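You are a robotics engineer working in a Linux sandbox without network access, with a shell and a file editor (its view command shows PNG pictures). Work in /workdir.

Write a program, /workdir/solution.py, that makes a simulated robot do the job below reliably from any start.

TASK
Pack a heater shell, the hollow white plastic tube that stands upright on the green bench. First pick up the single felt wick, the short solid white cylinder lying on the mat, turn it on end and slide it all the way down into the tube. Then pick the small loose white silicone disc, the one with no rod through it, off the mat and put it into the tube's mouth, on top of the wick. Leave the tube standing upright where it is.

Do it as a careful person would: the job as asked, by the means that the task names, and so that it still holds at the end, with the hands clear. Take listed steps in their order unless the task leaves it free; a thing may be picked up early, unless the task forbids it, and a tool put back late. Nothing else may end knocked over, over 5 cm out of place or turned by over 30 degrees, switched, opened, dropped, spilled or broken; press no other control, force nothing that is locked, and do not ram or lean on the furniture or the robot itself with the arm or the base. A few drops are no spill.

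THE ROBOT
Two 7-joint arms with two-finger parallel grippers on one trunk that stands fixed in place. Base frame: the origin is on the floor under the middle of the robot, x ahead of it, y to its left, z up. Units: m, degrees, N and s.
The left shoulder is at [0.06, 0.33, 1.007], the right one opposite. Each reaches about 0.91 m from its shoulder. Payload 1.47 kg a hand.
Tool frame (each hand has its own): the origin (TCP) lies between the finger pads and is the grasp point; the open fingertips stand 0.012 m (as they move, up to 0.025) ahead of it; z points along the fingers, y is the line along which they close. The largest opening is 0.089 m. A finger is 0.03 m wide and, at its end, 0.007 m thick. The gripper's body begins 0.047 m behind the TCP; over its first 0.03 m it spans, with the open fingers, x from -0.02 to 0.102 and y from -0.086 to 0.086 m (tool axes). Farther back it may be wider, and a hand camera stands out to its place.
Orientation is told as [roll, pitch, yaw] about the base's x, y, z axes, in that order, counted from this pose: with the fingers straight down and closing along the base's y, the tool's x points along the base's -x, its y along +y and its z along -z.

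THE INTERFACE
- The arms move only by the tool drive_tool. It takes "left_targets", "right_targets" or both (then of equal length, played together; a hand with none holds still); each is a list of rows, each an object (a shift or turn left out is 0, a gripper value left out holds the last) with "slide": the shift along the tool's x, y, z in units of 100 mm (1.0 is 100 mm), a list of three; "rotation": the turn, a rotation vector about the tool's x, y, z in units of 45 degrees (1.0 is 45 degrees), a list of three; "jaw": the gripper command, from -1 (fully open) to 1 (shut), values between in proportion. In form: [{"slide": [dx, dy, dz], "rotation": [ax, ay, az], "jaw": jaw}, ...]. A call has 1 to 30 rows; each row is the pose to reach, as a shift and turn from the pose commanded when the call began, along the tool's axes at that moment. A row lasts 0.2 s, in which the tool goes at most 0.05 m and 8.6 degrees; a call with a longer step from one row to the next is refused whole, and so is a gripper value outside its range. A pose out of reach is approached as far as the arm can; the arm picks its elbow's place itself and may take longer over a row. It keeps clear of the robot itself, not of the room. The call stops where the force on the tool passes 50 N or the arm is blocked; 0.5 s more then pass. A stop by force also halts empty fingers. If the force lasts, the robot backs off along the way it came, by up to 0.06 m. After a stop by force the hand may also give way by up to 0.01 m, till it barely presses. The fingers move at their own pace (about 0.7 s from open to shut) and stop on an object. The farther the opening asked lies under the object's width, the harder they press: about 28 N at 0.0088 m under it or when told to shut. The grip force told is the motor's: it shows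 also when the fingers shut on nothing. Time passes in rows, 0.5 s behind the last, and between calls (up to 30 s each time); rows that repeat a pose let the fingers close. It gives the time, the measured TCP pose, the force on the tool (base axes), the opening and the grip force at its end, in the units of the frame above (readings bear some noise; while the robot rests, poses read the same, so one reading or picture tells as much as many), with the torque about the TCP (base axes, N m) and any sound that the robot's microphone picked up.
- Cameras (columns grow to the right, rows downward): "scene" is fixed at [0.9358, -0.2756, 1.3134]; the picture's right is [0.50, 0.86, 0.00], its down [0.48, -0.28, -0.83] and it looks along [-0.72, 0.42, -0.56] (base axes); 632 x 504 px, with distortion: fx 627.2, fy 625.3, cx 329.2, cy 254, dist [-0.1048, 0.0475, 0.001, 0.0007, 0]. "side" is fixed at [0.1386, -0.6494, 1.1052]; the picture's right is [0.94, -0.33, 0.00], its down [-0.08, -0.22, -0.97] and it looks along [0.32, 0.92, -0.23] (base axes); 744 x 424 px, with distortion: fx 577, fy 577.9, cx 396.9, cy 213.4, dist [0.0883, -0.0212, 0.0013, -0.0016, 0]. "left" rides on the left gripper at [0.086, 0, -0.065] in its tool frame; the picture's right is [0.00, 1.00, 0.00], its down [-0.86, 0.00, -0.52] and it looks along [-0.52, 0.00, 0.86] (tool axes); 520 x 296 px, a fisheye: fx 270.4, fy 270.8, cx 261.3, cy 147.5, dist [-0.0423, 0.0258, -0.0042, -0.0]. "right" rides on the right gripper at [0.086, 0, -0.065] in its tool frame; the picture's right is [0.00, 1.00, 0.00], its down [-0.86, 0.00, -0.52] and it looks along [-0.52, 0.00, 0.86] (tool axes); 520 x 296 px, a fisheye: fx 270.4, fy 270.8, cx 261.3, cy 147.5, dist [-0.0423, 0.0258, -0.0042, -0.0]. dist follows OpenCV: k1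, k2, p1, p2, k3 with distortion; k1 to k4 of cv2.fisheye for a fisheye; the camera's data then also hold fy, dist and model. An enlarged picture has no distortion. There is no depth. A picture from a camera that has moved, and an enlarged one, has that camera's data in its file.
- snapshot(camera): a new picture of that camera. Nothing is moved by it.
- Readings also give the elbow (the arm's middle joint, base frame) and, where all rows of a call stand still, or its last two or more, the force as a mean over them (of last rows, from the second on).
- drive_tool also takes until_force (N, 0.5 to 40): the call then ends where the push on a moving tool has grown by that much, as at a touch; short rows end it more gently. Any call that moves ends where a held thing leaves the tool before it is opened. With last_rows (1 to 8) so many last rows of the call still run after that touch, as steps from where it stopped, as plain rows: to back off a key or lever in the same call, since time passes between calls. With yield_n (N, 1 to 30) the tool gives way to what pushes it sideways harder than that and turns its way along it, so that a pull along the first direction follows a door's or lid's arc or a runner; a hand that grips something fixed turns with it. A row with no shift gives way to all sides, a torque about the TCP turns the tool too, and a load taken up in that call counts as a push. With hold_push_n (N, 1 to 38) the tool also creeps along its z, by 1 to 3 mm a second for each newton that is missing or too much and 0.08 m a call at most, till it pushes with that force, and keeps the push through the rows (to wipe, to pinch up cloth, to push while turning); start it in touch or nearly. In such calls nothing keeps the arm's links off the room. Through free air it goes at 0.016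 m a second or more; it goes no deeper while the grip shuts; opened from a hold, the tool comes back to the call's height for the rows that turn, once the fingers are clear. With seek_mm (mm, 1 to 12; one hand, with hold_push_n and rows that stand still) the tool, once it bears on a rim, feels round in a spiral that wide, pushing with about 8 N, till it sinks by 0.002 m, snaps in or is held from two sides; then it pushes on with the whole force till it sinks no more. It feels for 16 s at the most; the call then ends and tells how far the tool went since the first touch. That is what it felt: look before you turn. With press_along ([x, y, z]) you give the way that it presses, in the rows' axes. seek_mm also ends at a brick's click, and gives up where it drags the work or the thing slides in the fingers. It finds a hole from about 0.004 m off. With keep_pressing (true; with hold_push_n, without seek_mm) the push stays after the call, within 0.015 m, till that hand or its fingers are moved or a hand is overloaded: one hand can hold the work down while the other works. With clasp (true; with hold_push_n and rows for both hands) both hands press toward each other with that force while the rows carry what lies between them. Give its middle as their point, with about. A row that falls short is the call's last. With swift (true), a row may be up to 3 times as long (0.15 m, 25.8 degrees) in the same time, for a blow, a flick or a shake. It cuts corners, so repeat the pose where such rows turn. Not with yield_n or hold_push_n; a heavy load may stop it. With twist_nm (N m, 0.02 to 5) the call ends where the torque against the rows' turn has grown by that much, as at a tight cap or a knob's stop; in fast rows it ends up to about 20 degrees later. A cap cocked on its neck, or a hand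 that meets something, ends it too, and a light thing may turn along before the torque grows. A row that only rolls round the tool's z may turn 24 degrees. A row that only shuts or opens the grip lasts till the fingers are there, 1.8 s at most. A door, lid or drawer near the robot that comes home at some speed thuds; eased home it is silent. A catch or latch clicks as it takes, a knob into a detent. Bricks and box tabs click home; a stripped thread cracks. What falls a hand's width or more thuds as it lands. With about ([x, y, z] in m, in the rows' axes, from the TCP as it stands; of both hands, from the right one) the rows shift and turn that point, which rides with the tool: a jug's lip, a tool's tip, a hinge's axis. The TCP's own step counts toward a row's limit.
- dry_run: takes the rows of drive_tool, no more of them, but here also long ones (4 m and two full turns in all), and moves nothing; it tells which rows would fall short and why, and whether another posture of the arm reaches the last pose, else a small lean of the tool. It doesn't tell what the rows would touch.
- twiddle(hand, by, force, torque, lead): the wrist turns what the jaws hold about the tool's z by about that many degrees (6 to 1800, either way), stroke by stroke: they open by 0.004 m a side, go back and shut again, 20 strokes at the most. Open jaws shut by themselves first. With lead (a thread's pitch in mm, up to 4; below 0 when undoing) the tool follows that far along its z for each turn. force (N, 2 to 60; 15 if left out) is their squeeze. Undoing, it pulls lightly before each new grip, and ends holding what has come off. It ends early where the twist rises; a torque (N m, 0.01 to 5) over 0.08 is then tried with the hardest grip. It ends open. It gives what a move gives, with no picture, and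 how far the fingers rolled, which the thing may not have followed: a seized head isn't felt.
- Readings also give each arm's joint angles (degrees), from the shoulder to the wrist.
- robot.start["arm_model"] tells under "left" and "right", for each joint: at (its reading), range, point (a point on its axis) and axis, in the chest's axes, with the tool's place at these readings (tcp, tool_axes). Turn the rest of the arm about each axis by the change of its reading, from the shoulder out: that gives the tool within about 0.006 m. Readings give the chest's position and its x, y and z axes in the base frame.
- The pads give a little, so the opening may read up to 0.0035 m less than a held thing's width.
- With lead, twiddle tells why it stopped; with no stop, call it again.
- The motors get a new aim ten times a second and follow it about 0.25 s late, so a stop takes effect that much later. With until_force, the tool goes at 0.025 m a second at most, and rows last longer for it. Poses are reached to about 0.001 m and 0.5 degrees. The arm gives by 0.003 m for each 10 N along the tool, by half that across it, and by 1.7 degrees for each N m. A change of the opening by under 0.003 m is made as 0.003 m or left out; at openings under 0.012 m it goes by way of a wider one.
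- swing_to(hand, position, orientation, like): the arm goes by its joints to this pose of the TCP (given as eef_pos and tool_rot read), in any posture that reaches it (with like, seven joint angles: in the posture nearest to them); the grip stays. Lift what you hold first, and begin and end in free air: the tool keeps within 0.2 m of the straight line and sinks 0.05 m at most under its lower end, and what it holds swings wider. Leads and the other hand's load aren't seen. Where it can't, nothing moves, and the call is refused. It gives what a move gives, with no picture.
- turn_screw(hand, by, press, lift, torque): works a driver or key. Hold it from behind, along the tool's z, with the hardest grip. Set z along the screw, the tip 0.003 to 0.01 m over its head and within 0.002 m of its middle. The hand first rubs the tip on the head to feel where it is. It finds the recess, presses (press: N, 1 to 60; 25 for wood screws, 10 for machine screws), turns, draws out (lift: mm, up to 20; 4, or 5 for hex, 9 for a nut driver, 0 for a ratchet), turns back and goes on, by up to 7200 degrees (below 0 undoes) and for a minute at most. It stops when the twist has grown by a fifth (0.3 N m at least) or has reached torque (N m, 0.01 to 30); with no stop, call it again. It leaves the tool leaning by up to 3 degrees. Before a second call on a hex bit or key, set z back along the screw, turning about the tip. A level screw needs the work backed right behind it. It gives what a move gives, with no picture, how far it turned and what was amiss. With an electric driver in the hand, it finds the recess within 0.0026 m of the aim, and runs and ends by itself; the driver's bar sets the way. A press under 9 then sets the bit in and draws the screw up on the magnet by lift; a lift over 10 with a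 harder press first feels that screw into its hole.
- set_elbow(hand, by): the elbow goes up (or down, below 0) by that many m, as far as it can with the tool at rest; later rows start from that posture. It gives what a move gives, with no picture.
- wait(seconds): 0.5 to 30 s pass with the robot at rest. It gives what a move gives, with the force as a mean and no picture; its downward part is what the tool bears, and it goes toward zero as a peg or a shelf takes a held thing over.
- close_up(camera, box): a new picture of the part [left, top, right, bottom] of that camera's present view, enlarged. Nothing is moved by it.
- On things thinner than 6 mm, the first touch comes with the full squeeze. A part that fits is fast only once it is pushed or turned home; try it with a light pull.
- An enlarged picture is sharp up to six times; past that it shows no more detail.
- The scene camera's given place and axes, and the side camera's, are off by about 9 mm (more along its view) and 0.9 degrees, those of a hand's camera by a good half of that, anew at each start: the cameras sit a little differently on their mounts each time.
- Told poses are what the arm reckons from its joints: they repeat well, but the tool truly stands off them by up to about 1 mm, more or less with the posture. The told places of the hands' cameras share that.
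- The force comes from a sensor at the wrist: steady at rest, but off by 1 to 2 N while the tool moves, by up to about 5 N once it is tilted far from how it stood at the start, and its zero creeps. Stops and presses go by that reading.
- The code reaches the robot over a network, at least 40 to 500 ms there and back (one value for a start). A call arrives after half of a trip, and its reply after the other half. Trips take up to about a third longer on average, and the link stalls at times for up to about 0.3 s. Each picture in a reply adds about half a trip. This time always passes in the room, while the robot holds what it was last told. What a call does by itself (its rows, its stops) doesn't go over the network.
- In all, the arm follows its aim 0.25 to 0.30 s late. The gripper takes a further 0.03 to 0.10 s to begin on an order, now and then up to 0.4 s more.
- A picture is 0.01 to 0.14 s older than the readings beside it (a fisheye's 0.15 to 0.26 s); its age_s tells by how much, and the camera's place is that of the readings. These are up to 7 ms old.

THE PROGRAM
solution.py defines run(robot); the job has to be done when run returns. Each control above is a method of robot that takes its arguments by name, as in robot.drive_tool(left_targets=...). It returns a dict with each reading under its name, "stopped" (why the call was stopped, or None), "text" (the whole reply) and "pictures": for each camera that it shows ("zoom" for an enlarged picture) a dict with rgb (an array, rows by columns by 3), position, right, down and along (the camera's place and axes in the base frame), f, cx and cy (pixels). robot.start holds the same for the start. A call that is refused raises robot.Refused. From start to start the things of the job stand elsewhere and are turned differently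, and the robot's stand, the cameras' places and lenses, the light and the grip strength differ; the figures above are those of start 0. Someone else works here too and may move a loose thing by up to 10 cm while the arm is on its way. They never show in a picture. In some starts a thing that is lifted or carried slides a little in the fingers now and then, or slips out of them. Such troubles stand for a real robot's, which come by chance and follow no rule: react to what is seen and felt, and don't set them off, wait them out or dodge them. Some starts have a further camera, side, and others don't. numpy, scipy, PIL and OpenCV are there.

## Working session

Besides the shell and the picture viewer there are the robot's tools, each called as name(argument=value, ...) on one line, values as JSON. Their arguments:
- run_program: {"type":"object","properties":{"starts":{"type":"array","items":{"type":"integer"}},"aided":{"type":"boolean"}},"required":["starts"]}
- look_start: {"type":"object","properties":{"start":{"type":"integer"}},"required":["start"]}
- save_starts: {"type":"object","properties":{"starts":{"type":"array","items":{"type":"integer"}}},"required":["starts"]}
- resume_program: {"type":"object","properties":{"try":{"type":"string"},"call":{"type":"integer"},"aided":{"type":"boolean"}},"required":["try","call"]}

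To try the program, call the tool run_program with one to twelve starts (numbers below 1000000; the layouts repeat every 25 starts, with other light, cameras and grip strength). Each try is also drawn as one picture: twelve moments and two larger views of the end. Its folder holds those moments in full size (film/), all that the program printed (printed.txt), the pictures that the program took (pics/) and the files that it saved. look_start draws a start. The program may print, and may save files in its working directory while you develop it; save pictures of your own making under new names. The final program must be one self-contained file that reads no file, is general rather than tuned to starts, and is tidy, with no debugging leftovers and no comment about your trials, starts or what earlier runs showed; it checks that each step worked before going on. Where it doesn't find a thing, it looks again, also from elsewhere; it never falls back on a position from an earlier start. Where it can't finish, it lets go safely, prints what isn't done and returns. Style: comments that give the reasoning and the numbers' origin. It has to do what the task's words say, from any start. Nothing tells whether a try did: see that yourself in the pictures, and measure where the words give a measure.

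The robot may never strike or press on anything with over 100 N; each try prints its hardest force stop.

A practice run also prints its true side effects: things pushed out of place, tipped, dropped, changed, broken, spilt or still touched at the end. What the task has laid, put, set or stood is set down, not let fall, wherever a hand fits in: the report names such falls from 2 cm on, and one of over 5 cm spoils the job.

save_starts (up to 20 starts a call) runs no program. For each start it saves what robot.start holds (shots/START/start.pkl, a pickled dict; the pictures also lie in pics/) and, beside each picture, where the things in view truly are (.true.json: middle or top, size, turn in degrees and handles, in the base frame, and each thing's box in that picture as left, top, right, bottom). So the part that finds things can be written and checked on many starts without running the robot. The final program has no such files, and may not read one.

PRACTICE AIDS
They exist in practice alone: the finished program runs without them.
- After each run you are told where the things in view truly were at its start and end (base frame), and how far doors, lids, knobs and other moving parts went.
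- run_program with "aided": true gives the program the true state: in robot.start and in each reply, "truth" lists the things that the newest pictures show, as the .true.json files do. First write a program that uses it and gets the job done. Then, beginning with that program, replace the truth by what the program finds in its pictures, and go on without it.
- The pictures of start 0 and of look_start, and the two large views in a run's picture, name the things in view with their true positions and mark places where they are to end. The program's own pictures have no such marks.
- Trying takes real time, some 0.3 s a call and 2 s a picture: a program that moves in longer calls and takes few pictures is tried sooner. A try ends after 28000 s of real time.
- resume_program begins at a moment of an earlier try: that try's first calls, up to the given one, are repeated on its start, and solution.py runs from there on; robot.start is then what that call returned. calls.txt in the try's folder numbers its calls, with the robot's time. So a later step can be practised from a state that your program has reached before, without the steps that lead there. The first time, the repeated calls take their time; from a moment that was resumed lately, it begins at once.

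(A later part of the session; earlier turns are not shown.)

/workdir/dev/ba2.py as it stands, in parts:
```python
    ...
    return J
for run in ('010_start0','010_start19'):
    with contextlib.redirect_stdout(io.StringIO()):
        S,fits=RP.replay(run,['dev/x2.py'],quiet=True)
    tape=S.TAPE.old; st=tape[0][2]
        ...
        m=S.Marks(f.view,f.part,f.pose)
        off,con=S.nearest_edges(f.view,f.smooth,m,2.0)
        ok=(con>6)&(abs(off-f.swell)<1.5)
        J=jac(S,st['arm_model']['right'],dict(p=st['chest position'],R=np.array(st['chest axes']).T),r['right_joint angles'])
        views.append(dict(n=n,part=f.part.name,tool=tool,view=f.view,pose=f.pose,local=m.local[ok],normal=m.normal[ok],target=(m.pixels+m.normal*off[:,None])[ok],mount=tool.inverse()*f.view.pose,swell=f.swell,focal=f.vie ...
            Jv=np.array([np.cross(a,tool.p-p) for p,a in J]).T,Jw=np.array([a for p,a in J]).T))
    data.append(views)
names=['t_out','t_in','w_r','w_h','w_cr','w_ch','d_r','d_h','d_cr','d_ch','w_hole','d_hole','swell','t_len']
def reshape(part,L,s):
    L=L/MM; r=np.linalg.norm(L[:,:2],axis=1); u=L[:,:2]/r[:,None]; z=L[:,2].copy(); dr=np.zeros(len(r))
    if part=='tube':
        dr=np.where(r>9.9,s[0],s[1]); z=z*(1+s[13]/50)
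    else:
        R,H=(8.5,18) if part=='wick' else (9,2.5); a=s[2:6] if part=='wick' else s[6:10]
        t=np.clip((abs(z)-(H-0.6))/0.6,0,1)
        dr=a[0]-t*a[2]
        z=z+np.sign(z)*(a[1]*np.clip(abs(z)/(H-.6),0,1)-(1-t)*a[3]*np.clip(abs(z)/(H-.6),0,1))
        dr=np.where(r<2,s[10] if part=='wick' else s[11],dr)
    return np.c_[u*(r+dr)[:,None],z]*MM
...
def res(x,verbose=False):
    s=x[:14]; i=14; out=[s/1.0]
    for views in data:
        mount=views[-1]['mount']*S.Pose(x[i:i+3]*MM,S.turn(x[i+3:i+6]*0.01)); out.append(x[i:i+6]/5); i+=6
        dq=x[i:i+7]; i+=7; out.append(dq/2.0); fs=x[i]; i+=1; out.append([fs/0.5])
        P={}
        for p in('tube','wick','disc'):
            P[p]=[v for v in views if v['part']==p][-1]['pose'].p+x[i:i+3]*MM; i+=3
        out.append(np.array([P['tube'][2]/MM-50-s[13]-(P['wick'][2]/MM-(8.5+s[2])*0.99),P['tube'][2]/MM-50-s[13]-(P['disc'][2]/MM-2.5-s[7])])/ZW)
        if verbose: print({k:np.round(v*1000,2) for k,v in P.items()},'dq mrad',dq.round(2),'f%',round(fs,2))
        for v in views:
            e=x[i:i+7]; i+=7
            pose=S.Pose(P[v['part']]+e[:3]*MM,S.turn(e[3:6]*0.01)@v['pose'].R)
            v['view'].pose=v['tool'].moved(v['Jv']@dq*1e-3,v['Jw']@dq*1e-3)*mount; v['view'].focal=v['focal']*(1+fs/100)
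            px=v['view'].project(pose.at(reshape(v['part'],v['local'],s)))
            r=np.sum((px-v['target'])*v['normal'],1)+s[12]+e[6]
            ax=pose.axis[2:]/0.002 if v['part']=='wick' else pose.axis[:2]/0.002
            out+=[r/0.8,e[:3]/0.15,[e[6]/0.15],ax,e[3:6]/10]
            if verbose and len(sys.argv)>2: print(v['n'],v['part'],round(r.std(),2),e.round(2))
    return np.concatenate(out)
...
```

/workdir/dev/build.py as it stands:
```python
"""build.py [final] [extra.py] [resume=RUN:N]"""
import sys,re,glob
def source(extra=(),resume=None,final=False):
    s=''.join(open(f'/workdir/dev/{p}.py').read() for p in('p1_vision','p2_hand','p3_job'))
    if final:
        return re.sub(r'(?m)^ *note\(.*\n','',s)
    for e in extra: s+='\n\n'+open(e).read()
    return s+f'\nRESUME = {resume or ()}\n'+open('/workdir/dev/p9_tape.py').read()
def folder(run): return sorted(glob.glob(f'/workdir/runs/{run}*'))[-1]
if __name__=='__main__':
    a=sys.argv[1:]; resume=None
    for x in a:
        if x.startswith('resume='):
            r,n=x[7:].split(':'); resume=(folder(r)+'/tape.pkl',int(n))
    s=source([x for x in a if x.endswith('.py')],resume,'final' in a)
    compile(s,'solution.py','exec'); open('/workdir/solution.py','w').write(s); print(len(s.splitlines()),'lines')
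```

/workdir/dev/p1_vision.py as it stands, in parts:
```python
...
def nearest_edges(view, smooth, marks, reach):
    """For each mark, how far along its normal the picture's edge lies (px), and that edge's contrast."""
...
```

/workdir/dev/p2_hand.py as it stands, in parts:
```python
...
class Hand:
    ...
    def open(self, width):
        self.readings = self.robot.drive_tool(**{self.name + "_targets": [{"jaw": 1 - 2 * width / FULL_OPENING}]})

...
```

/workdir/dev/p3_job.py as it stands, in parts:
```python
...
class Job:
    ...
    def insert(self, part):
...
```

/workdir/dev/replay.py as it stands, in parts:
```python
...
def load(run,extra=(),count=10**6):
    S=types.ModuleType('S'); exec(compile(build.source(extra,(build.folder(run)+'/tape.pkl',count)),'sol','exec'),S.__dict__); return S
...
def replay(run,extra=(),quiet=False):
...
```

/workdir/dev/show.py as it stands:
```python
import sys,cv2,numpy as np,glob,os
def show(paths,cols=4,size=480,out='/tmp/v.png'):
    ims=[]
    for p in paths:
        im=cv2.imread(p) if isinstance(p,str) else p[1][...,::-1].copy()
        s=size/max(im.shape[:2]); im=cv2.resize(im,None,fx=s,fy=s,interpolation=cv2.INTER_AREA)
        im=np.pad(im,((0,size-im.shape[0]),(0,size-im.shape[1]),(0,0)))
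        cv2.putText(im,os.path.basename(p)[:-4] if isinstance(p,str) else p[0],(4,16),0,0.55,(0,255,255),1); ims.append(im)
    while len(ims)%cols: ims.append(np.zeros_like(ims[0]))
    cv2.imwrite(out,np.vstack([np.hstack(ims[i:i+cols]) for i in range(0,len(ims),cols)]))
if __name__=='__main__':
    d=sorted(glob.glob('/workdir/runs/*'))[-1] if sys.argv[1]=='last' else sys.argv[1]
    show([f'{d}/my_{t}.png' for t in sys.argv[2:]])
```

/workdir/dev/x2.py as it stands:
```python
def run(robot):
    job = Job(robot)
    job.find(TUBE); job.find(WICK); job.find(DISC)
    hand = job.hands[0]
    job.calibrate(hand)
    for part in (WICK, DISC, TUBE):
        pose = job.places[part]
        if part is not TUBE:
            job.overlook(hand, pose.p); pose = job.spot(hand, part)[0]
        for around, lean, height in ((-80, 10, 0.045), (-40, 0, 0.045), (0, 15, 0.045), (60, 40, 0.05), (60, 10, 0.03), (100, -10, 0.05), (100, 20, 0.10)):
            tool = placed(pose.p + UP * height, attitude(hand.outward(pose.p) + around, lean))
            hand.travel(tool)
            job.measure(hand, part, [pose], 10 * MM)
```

run_program(starts=[0,1], aided=true)

```text
start 0: the program ran to its end; ended at 331 s after 189 calls; force stops 0; side effects: none; picture: runs/011_start0/film.png
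truly, at the start (base frame, m): fibre wick middle [0.474, 0.05, 0.758], turned 45.0 degrees; first shell bore top [0.58, 0.085, 0.752], turned -45.0 degrees; silicone disc middle [0.454, -0.065, 0.753], turned -70.0 degrees; plastic shell middle [0.58, 0.085, 0.775], turned -45.0 degrees; sleeve tub lid middle [0.672, 0.247, 0.798], turned -44.0 degrees; sleeve tub middle [0.672, 0.247, 0.775], turned -44.0 degrees; plastic shell middle [0.704, 0.486, 0.869], turned 45.0 degrees
truly, at the end (base frame, m): fibre wick middle [0.58, 0.085, 0.77], turned -177.0 degrees; first shell bore top [0.579, 0.085, 0.752], turned -47.0 degrees; silicone disc middle [0.58, 0.085, 0.791], turned -64.0 degrees; top left small parts cabinet drawer middle [0.735, 0.517, 0.984], slid to 0.0 (shut 0.0, open 0.125); plastic shell middle [0.704, 0.486, 0.869], turned 45.0 degrees
truly, parts that move: top left small parts cabinet drawer slides from 0 (shut) to 125 (open) mm: 0 at the start, 0 to 0 on the way, 0 at the end; middle third small parts cabinet drawer slides from 0 (shut) to 125 (open) mm: 0 at the start, 0 to 0 on the way, 0 at the end; bottom third small parts cabinet drawer slides from 0 (shut) to 125 (open) mm: 0 at the start, 0 to 0 on the way, 0 at the end; middle second small parts cabinet drawer slides from 0 (shut) to 125 (open) mm: 0 at the start, 0 to 0 on the way, 0 at the end; middle right small parts cabinet drawer slides from 0 (shut) to 125 (open) mm: 0 at the start, 0 to 0 on the way, 0 at the end; bottom right small parts cabinet drawer slides from 0 (shut) to 125 (open) mm: 0 at the start, 0 to 0 on the way, 0 at the end
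 not show from the hand
[81] measure tube [579.33, 85.28, 799.72] [0.0, 0.01, 1.0] 0.97
[82] seated wick [0.05, -0.04, 1.62] 2.5 0.11
[85] measure tube [579.75, 85.24, 800.1] [0.0, 0.0, 1.0] 0.95
[86] seated wick [0.0, 0.0, 2.99] 2.71 0.07
[89] measure tube [579.57, 85.26, 799.86] [0.0, -0.0, 1.0] 0.71
[93] measure tube [479.82, 58.81, 799.65] [-0.06, -0.0, 1.0] 0.12
[94] measure tube [579.38, 85.82, 799.31] [-0.02, 0.03, 1.0] 0.94
[95] seated wick [0.01, 0.01, -5.22] 0.38 0.98
[99] measure wick [473.06, 50.86, 757.87] [-0.73, 0.69, 0.0] 0.96
[105] measure wick [472.7, 50.79, 758.15] [-0.73, 0.69, -0.01] 0.97
[105] grip right [-43.45, -7.0] 2.52
[109] measure wick [473.04, 49.56, 759.03] [-0.73, 0.69, -0.01] 1.0
[112] floor -0.44
[115] measure wick [472.98, 49.56, 759.01] [-0.72, 0.69, -0.01] 0.87
[117] settle [0.05, -0.34, 0.32]
[118] gripped 14.0 3.8
[118] held [-19.69, -0.0, 22.02] 82.7
[123] in hand [-19.7, 0.21, 20.69] 78.56 0.93 0.82 0.35
[124] rim [0.12, 1.09, -0.49] 0.71 part at [6.76, -102.3, 18.44]
[128] in hand [-22.08, 0.19, 21.18] 78.22 0.93 0.81 0.37
[129] rim [0.31, -1.08, 0.66] 0.96 part at [-0.95, 0.89, 9.06]
[131] settle [-0.16, 0.14, 0.39]
[132] in hand [-22.08, 0.19, 21.15] 78.25 0.92 0.81 0.37
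[135] entered 23.51 of 23.9 True [0.35, 0.04] [-27.3, 76.1, 64.2, 99.3, 36.1, 30.4, -123.6]
[141] measure tube [579.31, 85.26, 799.67] [0.0, 0.01, 1.0] 0.98
[142] seated wick [-0.1, -0.24, -0.82] 0.68 0.73
[146] measure disc [454.02, -66.13, 751.74] [-0.0, 0.01, 1.0] 1.0
[152] measure disc [453.92, -64.18, 752.24] [-0.0, 0.02, 1.0] 1.0
[152] grip right [40.0, 20.0] 21.77
[156] measure disc [453.62, -64.81, 752.6] [0.0, -0.0, 1.0] 1.0
[159] floor -0.12
[162] measure disc [453.54, -64.8, 752.72] [-0.0, -0.0, 1.0] 1.0
[164] settle [-0.02, 0.24, -0.31]
[165] gripped 17.2 8.1
[165] held [-11.8, 0.0, 24.57] 19.9
[169] in hand [-11.87, 0.03, 24.57] 20.25 1.0 1.0 0.25
[170] rim [-0.51, 0.52, 0.21] 0.8 part at [-38.64, -31.9, 18.06]
[174] in hand [-11.86, 0.02, 24.55] 20.24 0.96 1.0 0.25
[175] rim [0.19, -0.47, -0.02] 1.0 part at [0.07, -0.02, 12.21]
[177] settle [0.26, -0.01, 0.22]
[178] in hand [-11.87, 0.03, 24.56] 20.22 0.98 1.0 0.31
[180] entered 1.3 of 1.17 False [0.32, 0.16] [36.2, 35.1, 2.7, 99.2, -2.9, 25.5, 1.8]
[181] in hand [-11.97, 0.07, 24.63] 20.43 0.92 1.0 0.33
[187] measure tube [579.01, 85.47, 799.91] [0.0, 0.01, 1.0] 0.83
[188] seated disc [0.49, 0.15, -0.17] 0.12 1.0
Done: the wick is at the bottom of the tube and the disc lies on it.

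start 1: the program ran to its end; ended at 178 s after 139 calls; force stops 0; side effects: none; picture: runs/011_start1/film.png
truly, at the start (base frame, m): fibre wick middle [0.509, 0.014, 0.758], turned 45.0 degrees; first shell bore top [0.615, 0.05, 0.752], turned -45.0 degrees; plastic shell middle [0.615, 0.05, 0.775], turned -45.0 degrees
truly, at the end (base frame, m): fibre wick middle [0.616, 0.05, 0.77], turned 167.0 degrees; first shell bore top [0.615, 0.05, 0.752], turned -45.0 degrees; silicone disc middle [0.616, 0.049, 0.791], turned -15.0 degrees; top left small parts cabinet drawer middle [0.77, 0.482, 0.984], slid to 0.0 (shut 0.0, open 0.125)
truly, parts that move: top left small parts cabinet drawer slides from 0 (shut) to 125 (open) mm: 0 at the start, 0 to 0 on the way, 0 at the end; middle third small parts cabinet drawer slides from 0 (shut) to 125 (open) mm: 0 at the start, 0 to 0 on the way, 0 at the end; bottom third small parts cabinet drawer slides from 0 (shut) to 125 (open) mm: 0 at the start, 0 to 0 on the way, 0 at the end; middle right small parts cabinet drawer slides from 0 (shut) to 125 (open) mm: 0 at the start, 0 to 0 on the way, 0 at the end; middle second small parts cabinet drawer slides from 0 (shut) to 125 (open) mm: 0 at the start, 0 to 0 on the way, 0 at the end; top third small parts cabinet drawer slides from 0 (shut) to 125 (open) mm: 0 at the start, 0 to 0 on the way, 0 at the end; bottom second small parts cabinet drawer slides from 0 (shut) to 125 (open) mm: 0 at the start, 0 to 0 on the way, 0 at the end; bottom right small parts cabinet drawer slides from 0 (shut) to 125 (open) mm: 0 at the start, 0 to 0 on the way, 0 at the end
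 1.0] 0.92
[30] calibrated 5 [-0.82, 4.51, -2.19] [-0.31, 0.2, 0.69] [615.06, 50.18, 799.85] 1.63
[36] measure wick [509.13, 14.22, 758.01] [-0.7, 0.71, -0.0] 0.99
[36] grip right [-45.23, -7.0] 2.42
[40] measure wick [509.28, 14.44, 758.65] [-0.7, 0.71, -0.01] 1.0
[43] floor -0.74
[46] measure wick [509.49, 14.14, 758.84] [-0.7, 0.71, -0.01] 0.9
[48] settle [0.01, 0.01, -0.19]
[49] gripped 14.0 4.2
[49] held [-19.27, -0.0, 21.5] 82.6
[54] in hand [-20.17, -0.02, 20.33] 80.88 0.94 0.81 0.36
[55] rim [0.74, 1.1, -0.71] 0.83 part at [-1.63, -101.95, 18.11]
[59] in hand [-20.08, -0.01, 20.22] 80.82 0.88 0.81 0.38
[60] rim [-0.76, -1.43, 0.76] 0.87 part at [0.61, 1.02, 10.87]
[62] settle [-0.2, 0.6, 0.08]
[64] settle [-0.1, 0.2, 0.18]
[65] in hand [-20.24, -0.01, 20.39] 80.91 0.9 0.81 0.34
[67] entered -1.0 of 22.11 True [-0.14, 0.78] [-25.8, 66.1, 55.9, 97.1, 56.0, 39.0, -135.7]
[70] in hand [-20.3, 0.04, 20.41] 80.98 0.91 0.81 0.4
[71] rim [0.29, -0.13, -0.02] 0.91 part at [-0.36, -0.05, 11.5]
[73] settle [-0.25, -0.27, -0.54]
[75] settle [0.41, -0.36, 0.03]
[77] settle [0.21, -0.26, 0.73]
[78] in hand [-20.12, 0.04, 20.24] 80.85 0.89 0.81 0.36
[81] entered 22.46 of 22.0 False [0.27, 0.05] [-24.9, 69.1, 54.6, 95.3, 54.9, 39.4, -136.7]
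[87] measure tube [615.24, 50.2, 799.56] [-0.0, 0.01, 1.0] 0.97
[88] seated wick [-0.06, -0.27, -1.23] 2.12 0.78
[92] measure disc [623.49, -228.58, 751.92] [-0.01, 0.01, 1.0] 0.99
[98] measure disc [624.35, -228.13, 751.99] [-0.02, 0.03, 1.0] 1.0
[98] grip right [40.0, 20.0] 14.39
[102] measure disc [624.5, -227.68, 752.75] [0.0, 0.0, 1.0] 0.97
[105] floor -0.82
[108] measure disc [624.42, -227.73, 752.52] [0.0, -0.0, 1.0] 1.0
[110] settle [0.05, -0.13, 0.4]
[111] gripped 17.2 8.4
[111] held [-11.8, -0.0, 25.31] 20.0
[115] in hand [-11.35, 0.09, 24.46] 20.77 1.0 1.0 0.21
[116] rim [0.12, -0.06, 0.19] 0.88 part at [-39.96, -27.81, 18.69]
[120] in hand [-11.53, 0.06, 24.68] 20.53 0.94 1.0 0.26
[121] rim [-0.21, -0.02, 0.15] 1.0 part at [0.32, 0.15, 11.13]
[123] settle [0.49, 0.04, -0.33]
[125] settle [0.39, -0.06, -0.23]
[127] settle [-0.16, 0.18, 0.01]
[128] in hand [-11.32, 0.08, 24.43] 20.41 1.0 1.0 0.22
[130] entered 1.35 of 0.68 False [0.15, 0.28] [40.4, 36.6, -6.6, 96.9, 6.2, 26.5, -3.8]
[131] in hand [-11.79, 0.06, 24.91] 20.9 1.0 1.01 0.28
[137] measure tube [615.55, 50.49, 799.79] [-0.0, 0.01, 1.0] 0.96
[138] seated disc [0.27, -0.31, -0.25] 0.36 0.97
Done: the wick is at the bottom of the tube and the disc lies on it.
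```

```bash
cd /workdir; head -42 runs/011_start0/printed.txt; python3 dev/replay.py 011_start0 50 190 >/dev/null
```

```text
[9] measure tube [486.15, 43.85, 796.98] [-0.05, 0.05, 1.0] 0.21
[10] measure tube [574.02, 88.36, 790.39] [0.01, -0.0, 1.0] 0.83
[14] measure wick [468.36, 51.79, 751.62] [-0.71, 0.71, -0.0] 1.0
[18] measure tube [573.73, 85.94, 792.68] [0.01, 0.01, 1.0] 0.94
[21] measure tube [577.99, 90.36, 799.4] [0.0, -0.0, 1.0] 0.86
[24] measure tube [579.44, 85.26, 799.5] [-0.0, 0.0, 1.0] 0.96
[27] measure tube [579.45, 85.34, 799.12] [0.0, 0.0, 1.0] 0.98
[30] measure tube [579.31, 85.57, 799.22] [0.04, 0.07, 1.0] 0.91
[30] calibrated 5 [3.85, 0.03, -8.06] [0.46, 0.08, -0.61] [579.56, 85.32, 799.78] 1.61
[36] measure wick [473.7, 50.73, 758.3] [-0.71, 0.7, -0.0] 0.99
[36] grip right [-44.39, -7.0] 2.54
[40] measure wick [473.73, 49.16, 759.0] [-0.71, 0.7, -0.01] 1.0
[43] floor -0.24
[46] measure wick [473.43, 49.54, 758.71] [-0.71, 0.7, -0.01] 0.86
[48] settle [-0.25, 0.23, -0.29]
[49] gripped 14.0 4.4
[49] held [-19.16, -0.0, 21.27] 82.9
[54] in hand [-19.48, 0.05, 20.7] 82.31 0.92 0.81 0.4
[55] rim [-0.3, 1.96, -1.11] 0.52 part at [6.88, -102.42, 18.71]
[59] measure tube [579.54, 85.87, 799.08] [-0.03, 0.02, 1.0] 0.82
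[62] in hand [-19.31, 0.08, 20.57] 82.21 0.95 0.8 0.38
[63] rim [0.06, 1.34, -0.69] 0.52 part at [6.68, -101.56, 18.4]
[67] measure tube [579.42, 85.67, 799.13] [-0.02, 0.03, 1.0] 0.88
[70] in hand [-20.17, 0.19, 20.81] 77.98 0.95 0.8 0.34
[71] rim [-0.14, 1.65, -0.62] 0.49 part at [6.34, -100.87, 17.86]
While packing the wick: the tube does not show from the hand
[81] measure tube [579.33, 85.28, 799.72] [0.0, 0.01, 1.0] 0.97
[82] seated wick [0.05, -0.04, 1.62] 2.5 0.11
[85] measure tube [579.75, 85.24, 800.1] [0.0, 0.0, 1.0] 0.95
[86] seated wick [0.0, 0.0, 2.99] 2.71 0.07
[89] measure tube [579.57, 85.26, 799.86] [0.0, -0.0, 1.0] 0.71
[93] measure tube [479.82, 58.81, 799.65] [-0.06, -0.0, 1.0] 0.12
[94] measure tube [579.38, 85.82, 799.31] [-0.02, 0.03, 1.0] 0.94
[95] seated wick [0.01, 0.01, -5.22] 0.38 0.98
[99] measure wick [473.06, 50.86, 757.87] [-0.73, 0.69, 0.0] 0.96
[105] measure wick [472.7, 50.79, 758.15] [-0.73, 0.69, -0.01] 0.97
[105] grip right [-43.45, -7.0] 2.52
[109] measure wick [473.04, 49.56, 759.03] [-0.73, 0.69, -0.01] 1.0
[112] floor -0.44
[115] measure wick [472.98, 49.56, 759.01] [-0.72, 0.69, -0.01] 0.87
[117] settle [0.05, -0.34, 0.32]
[118] gripped 14.0 3.8
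```

View /tmp/v.png

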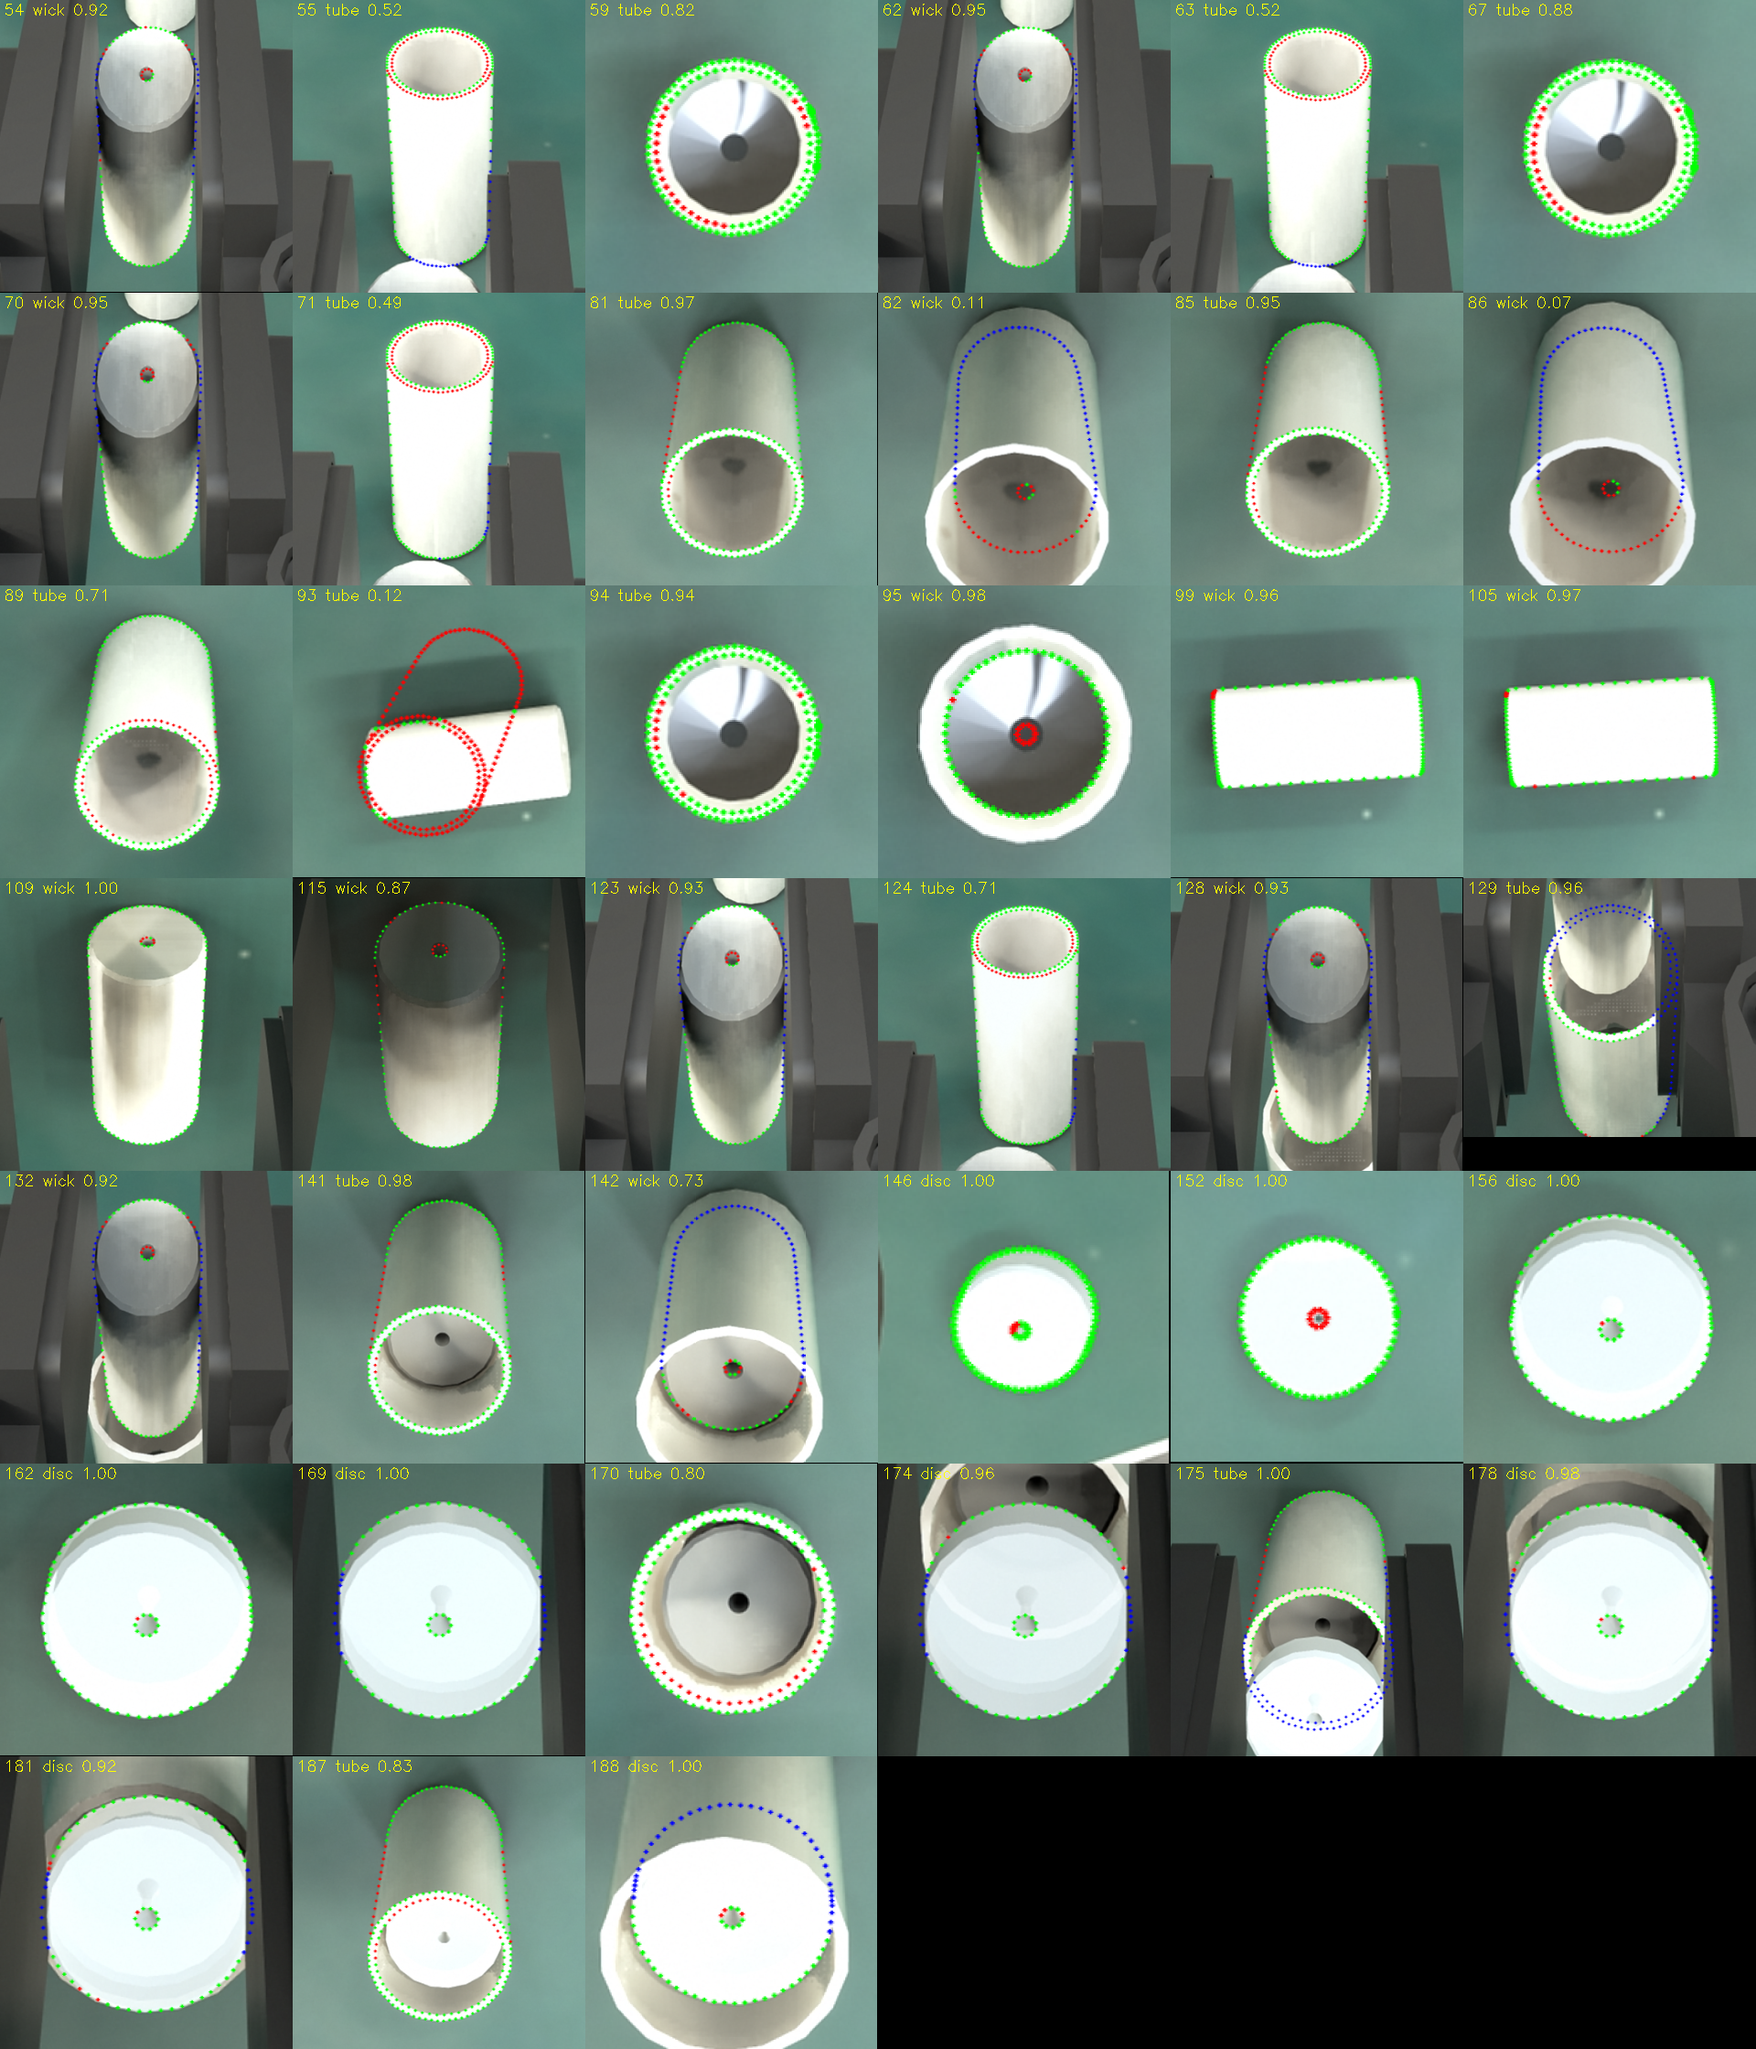

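```bash
cd /workdir; python3 - <<'E'
s=open('dev/ba2.py').read()
s=s.replace("names=['t_out','t_in','w_r','w_h','w_cr','w_ch','d_r','d_h','d_cr','d_ch','w_hole','d_hole','swell','t_len']","names=['t_out','t_in','w_r','w_h','w_cr','w_ch','d_r','d_h','t_foot','d_ch','w_hole','d_hole','swell','t_len']")
s=s.replace("dr=np.where(r>9.9,s[0],s[1]); z=z*(1+s[13]/50)","dr=np.where(r>9.9,s[0]-s[8]*z/50,s[1]); z=z*(1+s[13]/50)")
s=s.replace("R,H=(8.5,18) if part=='wick' else (9,2.5); a=s[2:6] if part=='wick' else s[6:10]","R,H=(8.6,18) if part=='wick' else (8.8,2.7); a=s[2:6] if part=='wick' else s[6:10]*[1,1,0,1]")
s=s.replace("for run in ('010_start0','010_start19'):\n    with contextlib.redirect_stdout(io.StringIO()):\n        S,fits=RP.replay(run,['dev/x2.py'],quiet=True)","for run in ('010_start0','010_start19'):\n    with contextlib.redirect_stdout(io.StringIO()):\n        S,fits=RP.replay(run,['dev/old/p1_vision.py','dev/old/p2_hand.py','dev/old/p3_job.py','dev/x2.py'],quiet=True)")
open('dev/ba2.py','w').write(s)
E
OMP_NUM_THREADS=1 python3 dev/ba2.py 10 v | grep -v "wick 0\|disc 0"
```

```text
348.80125252381845
343.7854964923522
343.77975683610987
343.77926496469246
{'tube': array([579.56,  84.96, 800.32]), 'wick': array([473.54,  49.47, 758.93]), 'disc': array([453.72, -64.87, 752.97])} dq mrad [-0.04 -0.12 -0.43 -0.48  0.51  1.1   0.04] f% 0.09
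16 tube 0.19 [ 0.02  0.13  0.1   0.83 -1.01  0.09 -0.04]
19 tube 0.19 [-0.02 -0.12  0.04 -0.17 -0.53  0.94 -0.08]
22 tube 0.31 [ 0.02  0.01 -0.12  0.19  0.39  0.14 -0.16]
25 tube 0.26 [-0.17  0.07 -0.14  0.35  0.42  0.13 -0.18]
28 tube 0.16 [ 0.2   0.06  0.05 -0.39 -0.41 -0.57 -0.11]
82 tube 0.23 [ 0.08  0.06 -0.09 -0.11 -0.57  0.49  0.03]
85 tube 0.24 [-0.19 -0.12 -0.07  0.39 -0.57  0.45 -0.02]
88 tube 0.17 [ 0.03 -0.03  0.14  0.57 -0.23  0.54  0.08]
91 tube 0.17 [ 0.02  0.02  0.01  7.1  -3.49  0.64  0.07]
94 tube 0.24 [-0.13  0.07  0.05  0.58  0.45  0.4  -0.07]
97 tube 0.33 [ 0.12 -0.08 -0.1   0.09  0.9   0.38 -0.01]
100 tube 0.21 [ 0.03 -0.07  0.12  0.14  0.57  0.53 -0.09]
{'tube': array([615.1 ,  49.89, 800.66]), 'wick': array([509.06,  14.32, 758.93]), 'disc': array([555.83, -62.  , 753.21])} dq mrad [-0.   -0.98  0.17 -0.09  0.01  0.34  0.07] f% -0.21
17 tube 0.22 [ 0.1   0.    0.1   0.58 -0.79 -0.11  0.01]
20 tube 0.22 [-0.04  0.02  0.08  0.02 -0.31  0.46  0.02]
23 tube 0.32 [-0.03 -0.02 -0.18  0.24  0.12  0.42 -0.05]
26 tube 0.15 [-0.04  0.03 -0.11  0.49 -0.24 -0.02 -0.01]
29 tube 0.16 [ 0.1   0.11  0.09  0.03 -0.45 -1.29  0.01]
83 tube 0.26 [-0.05 -0.19 -0.14 -0.43 -0.28 -0.11  0.07]
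86 tube 0.28 [-0.01  0.19  0.07 -0.23 -0.64 -0.08  0.07]
89 tube 0.22 [ 0.02  0.18 -0.09  0.18 -0.52  0.09  0.05]
92 tube 0.13 [-0.27 -0.11  0.04  0.06 -1.21 -0.19  0.1 ]
95 tube 0.26 [-0.   -0.14  0.04  0.5  -0.11  0.32  0.03]
98 tube 0.32 [ 0.11 -0.11  0.08  0.64  0.23  0.06  0.  ]
101 tube 0.16 [ 0.13  0.04  0.03  0.34  0.18 -0.33  0.04]
{'t_out': -0.092, 't_in': 0.044, 'w_r': -0.093, 'w_h': -0.103, 'w_cr': 0.006, 'w_ch': 0.001, 'd_r': -0.09, 'd_h': -0.016, 't_foot': -0.171, 'd_ch': -0.008, 'w_hole': 0.134, 'd_hole': 0.049, 'swell': 0.91, 't_len': -0.64}
sd [0.029 0.021 0.024 0.037 0.02  0.02  0.024 0.023 0.011 0.028 0.031 0.015
 0.117 0.098]
```

```bash
cd /workdir; python3 - <<'E'
import pickle,cv2,sys
sys.path.insert(0,'dev')
from show import show
t=pickle.load(open('runs/011_start1/tape.pkl','rb'))
g=lambda n:cv2.imdecode(t[n][2]['pictures']['zoom']['rgb'],1)
print([g(n).shape for n in (54,55,59,60)])
show([(str(n),g(n)) for n in (54,55,59,60)],2,950)
E
```

```text
[(520, 520, 3), (520, 520, 3), (520, 520, 3), (520, 520, 3)]
```

View /tmp/v.png

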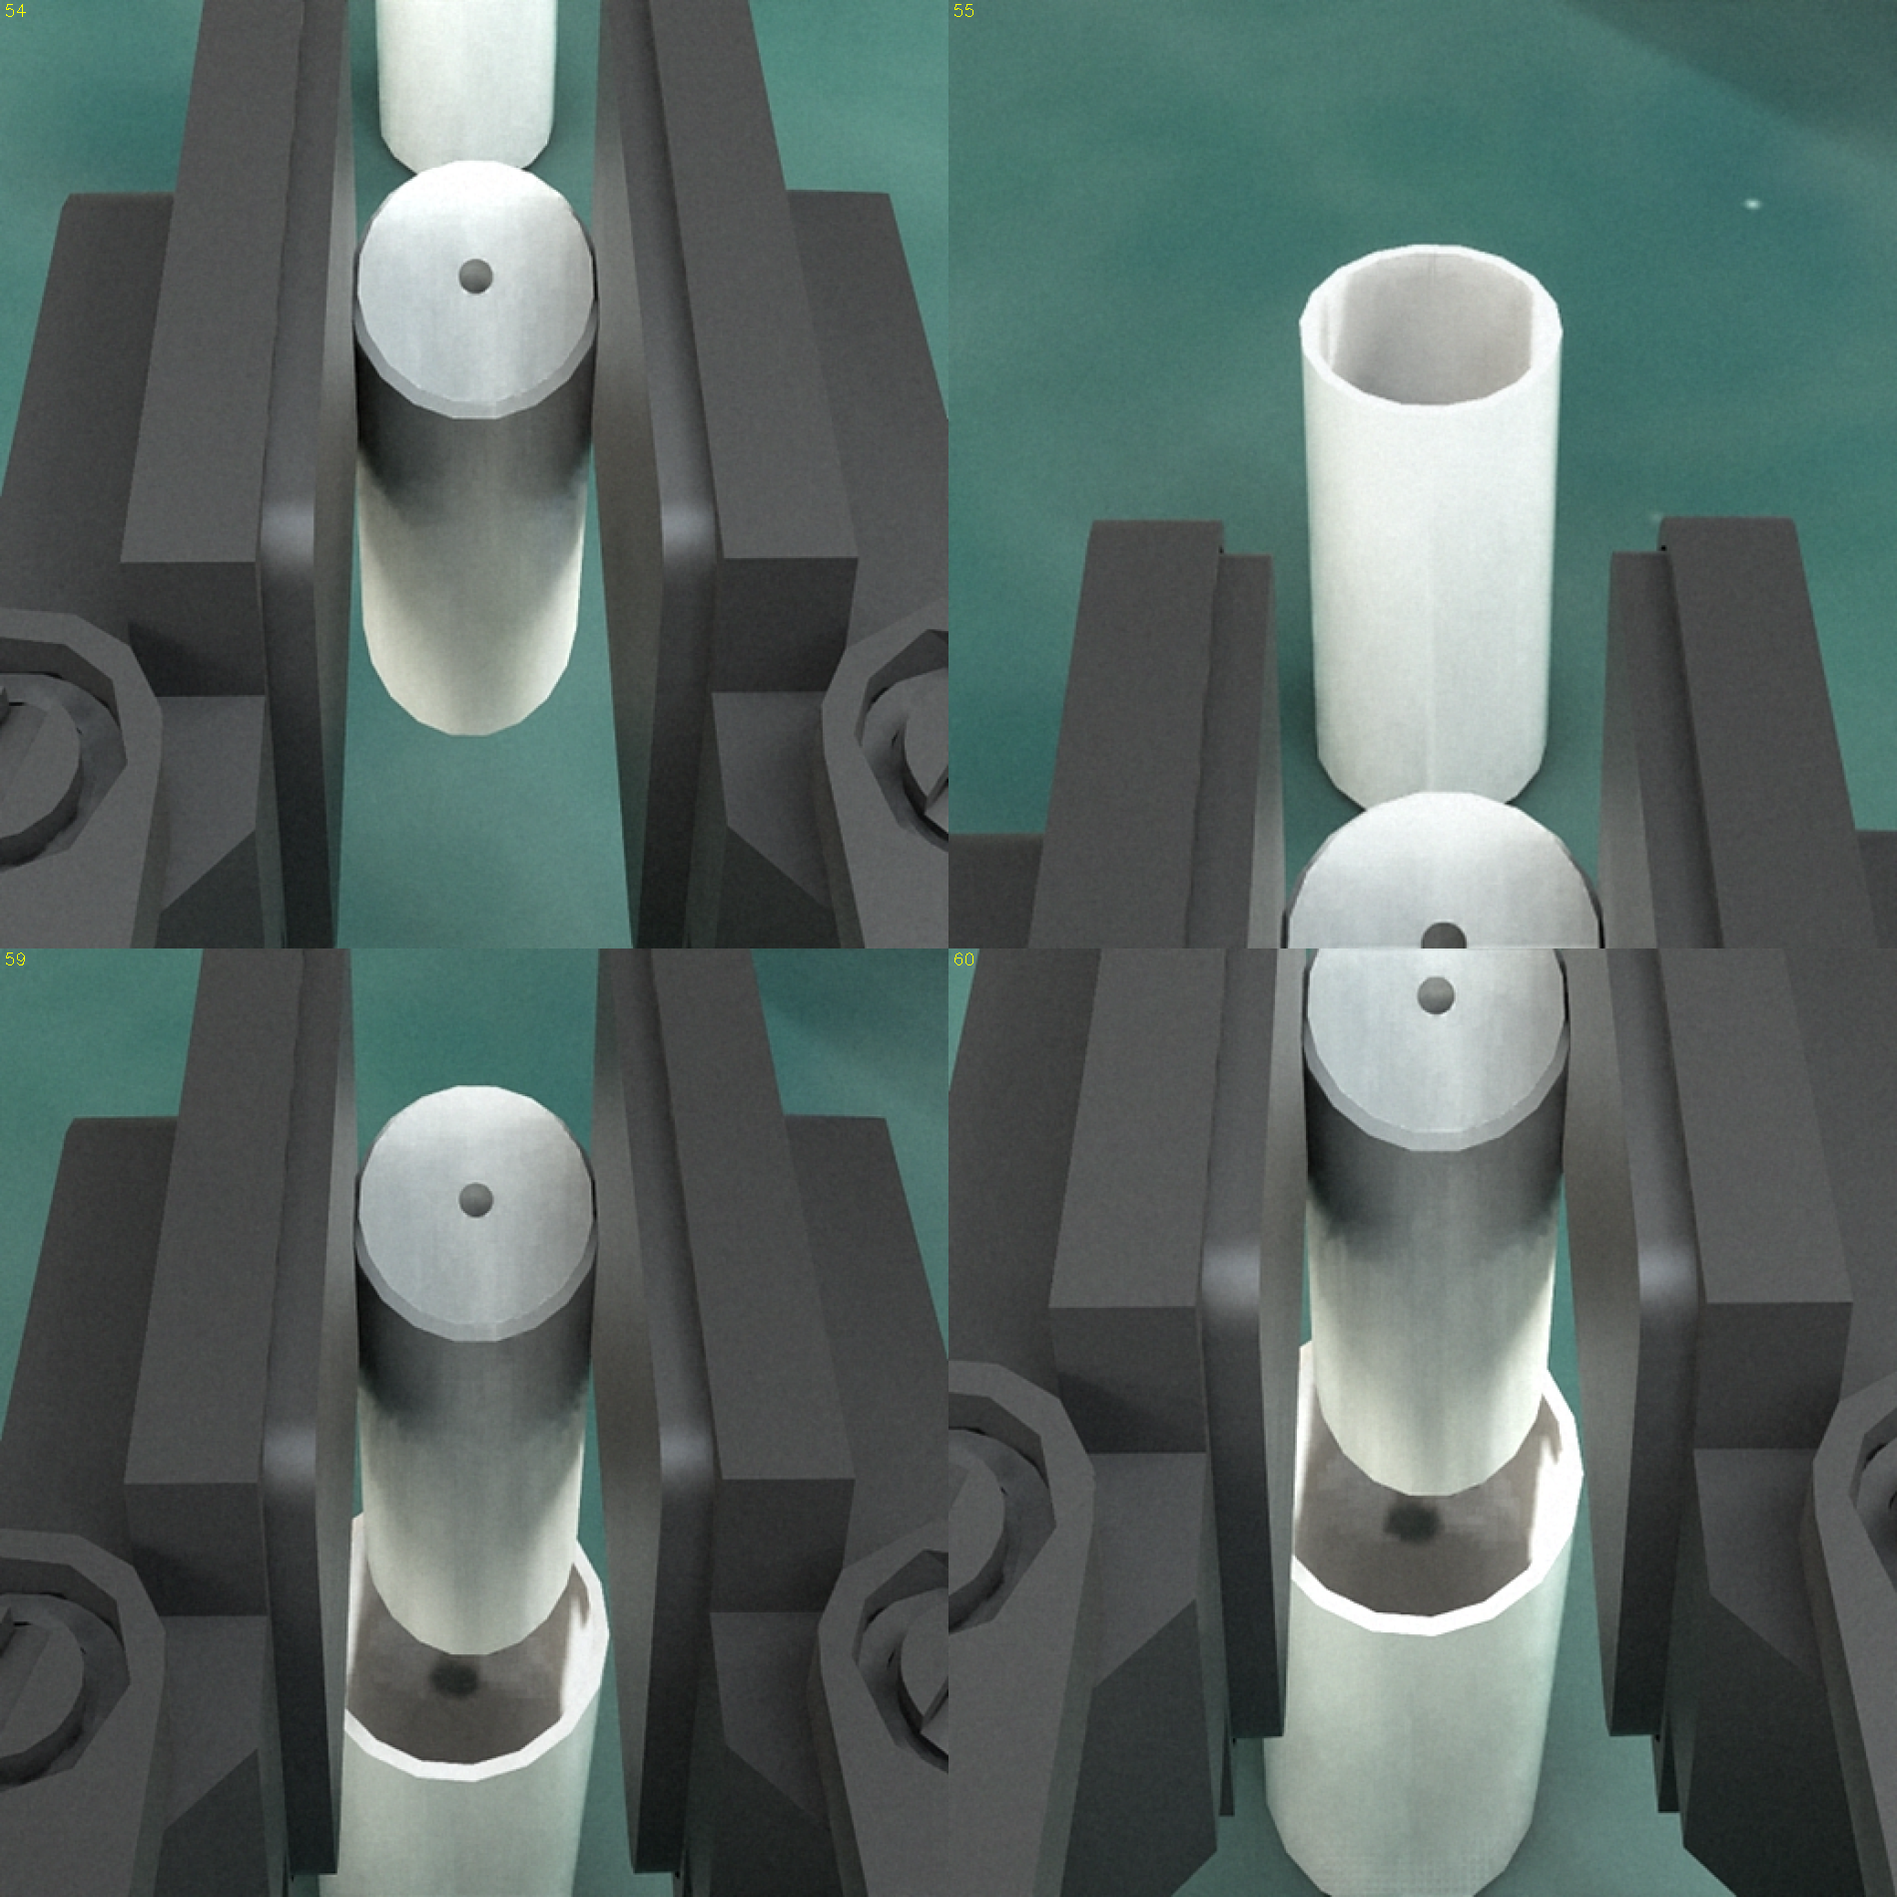

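```bash
cd /workdir; python3 - <<'E'
s=open('dev/ba2.py').read()
s=s.replace("off,con=S.nearest_edges(f.view,f.smooth,m,2.0)\n        ok=(con>6)&(abs(off-f.swell)<1.5)",
"""off0,con=S.nearest_edges(f.view,f.smooth,m,2.0)
        off,_=S.nearest_edges(f.view,S.cv2.GaussianBlur(255*(f.view.rgb/255)**float(__import__('os').environ.get('G',1)),(0,0),0.7),m,2.0)
        ok=(con>6)&(abs(off0-f.swell)<1.5)&(abs(off-off0)<1.2)""")
s=s.replace("ok],mount=","ok],con=con[ok],mount=")
s=s.replace("            if verbose and len","            if verbose: RES.append(np.c_[v['con'],r])\n            if verbose and len")
s=s.replace("ZW=","RES=[]\nZW=")
s+='''
R=np.concatenate(RES)
print([(lo,round(R[(R[:,0]>=lo)&(R[:,0]<hi),1].mean(),2),round(R[(R[:,0]>=lo)&(R[:,0]<hi),1].std(),2)) for lo,hi in((6,10),(10,20),(20,30),(30,45),(45,60),(60,80),(80,200))])
'''
open('dev/ba2.py','w').write(s)
E
(G=1 OMP_NUM_THREADS=1 python3 dev/ba2.py 10 > /tmp/a.txt & G=2.2 OMP_NUM_THREADS=1 python3 dev/ba2.py 10 > /tmp/b.txt; wait); cat /tmp/a.txt /tmp/b.txt | sed 's/np.float64//g'
```

```text
348.80125252381845
343.7854964923522
343.77975683610987
343.77926496469246
{'tube': array([579.56,  84.96, 800.32]), 'wick': array([473.54,  49.47, 758.93]), 'disc': array([453.72, -64.87, 752.97])} dq mrad [-0.04 -0.12 -0.43 -0.48  0.51  1.1   0.04] f% 0.09
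{'tube': array([615.1 ,  49.89, 800.66]), 'wick': array([509.06,  14.32, 758.93]), 'disc': array([555.83, -62.  , 753.21])} dq mrad [-0.   -0.98  0.17 -0.09  0.01  0.34  0.07] f% -0.21
{'t_out': -0.092, 't_in': 0.044, 'w_r': -0.093, 'w_h': -0.103, 'w_cr': 0.006, 'w_ch': 0.001, 'd_r': -0.09, 'd_h': -0.016, 't_foot': -0.171, 'd_ch': -0.008, 'w_hole': 0.134, 'd_hole': 0.049, 'swell': 0.91, 't_len': -0.64}
sd [0.029 0.021 0.024 0.037 0.02  0.02  0.024 0.023 0.011 0.028 0.031 0.015
 0.117 0.098]
[(6, (0.15), (0.49)), (10, (0.1), (0.39)), (20, (-0.0), (0.35)), (30, (-0.06), (0.23)), (45, (0.02), (0.21)), (60, (0.0), (0.19)), (80, (-0.01), (0.18))]
398.05015007915455
393.1318733928857
393.1215246532213
393.1205972016252
{'tube': array([579.59,  84.92, 800.36]), 'wick': array([473.57,  49.43, 759.02]), 'disc': array([453.75, -64.9 , 753.09])} dq mrad [-0.04 -0.14 -0.51 -0.48  0.48  1.08  0.04] f% 0.2
{'tube': array([615.19,  49.89, 800.61]), 'wick': array([509.15,  14.35, 758.87]), 'disc': array([555.92, -61.97, 753.13])} dq mrad [-0.   -0.8   0.13 -0.24 -0.13  0.17  0.06] f% -0.15
{'t_out': -0.118, 't_in': 0.027, 'w_r': -0.121, 'w_h': -0.145, 'w_cr': -0.002, 'w_ch': -0.014, 'd_r': -0.114, 'd_h': -0.011, 't_foot': -0.17, 'd_ch': -0.014, 'w_hole': 0.122, 'd_hole': 0.042, 'swell': 0.724, 't_len': -0.605}
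sd [0.029 0.021 0.024 0.037 0.02  0.02  0.024 0.023 0.011 0.028 0.031 0.015
 0.117 0.098]
[(6, (0.05), (0.49)), (10, (0.07), (0.42)), (20, (-0.0), (0.4)), (30, (-0.07), (0.25)), (45, (0.02), (0.25)), (60, (0.02), (0.22)), (80, (-0.01), (0.18))]
```

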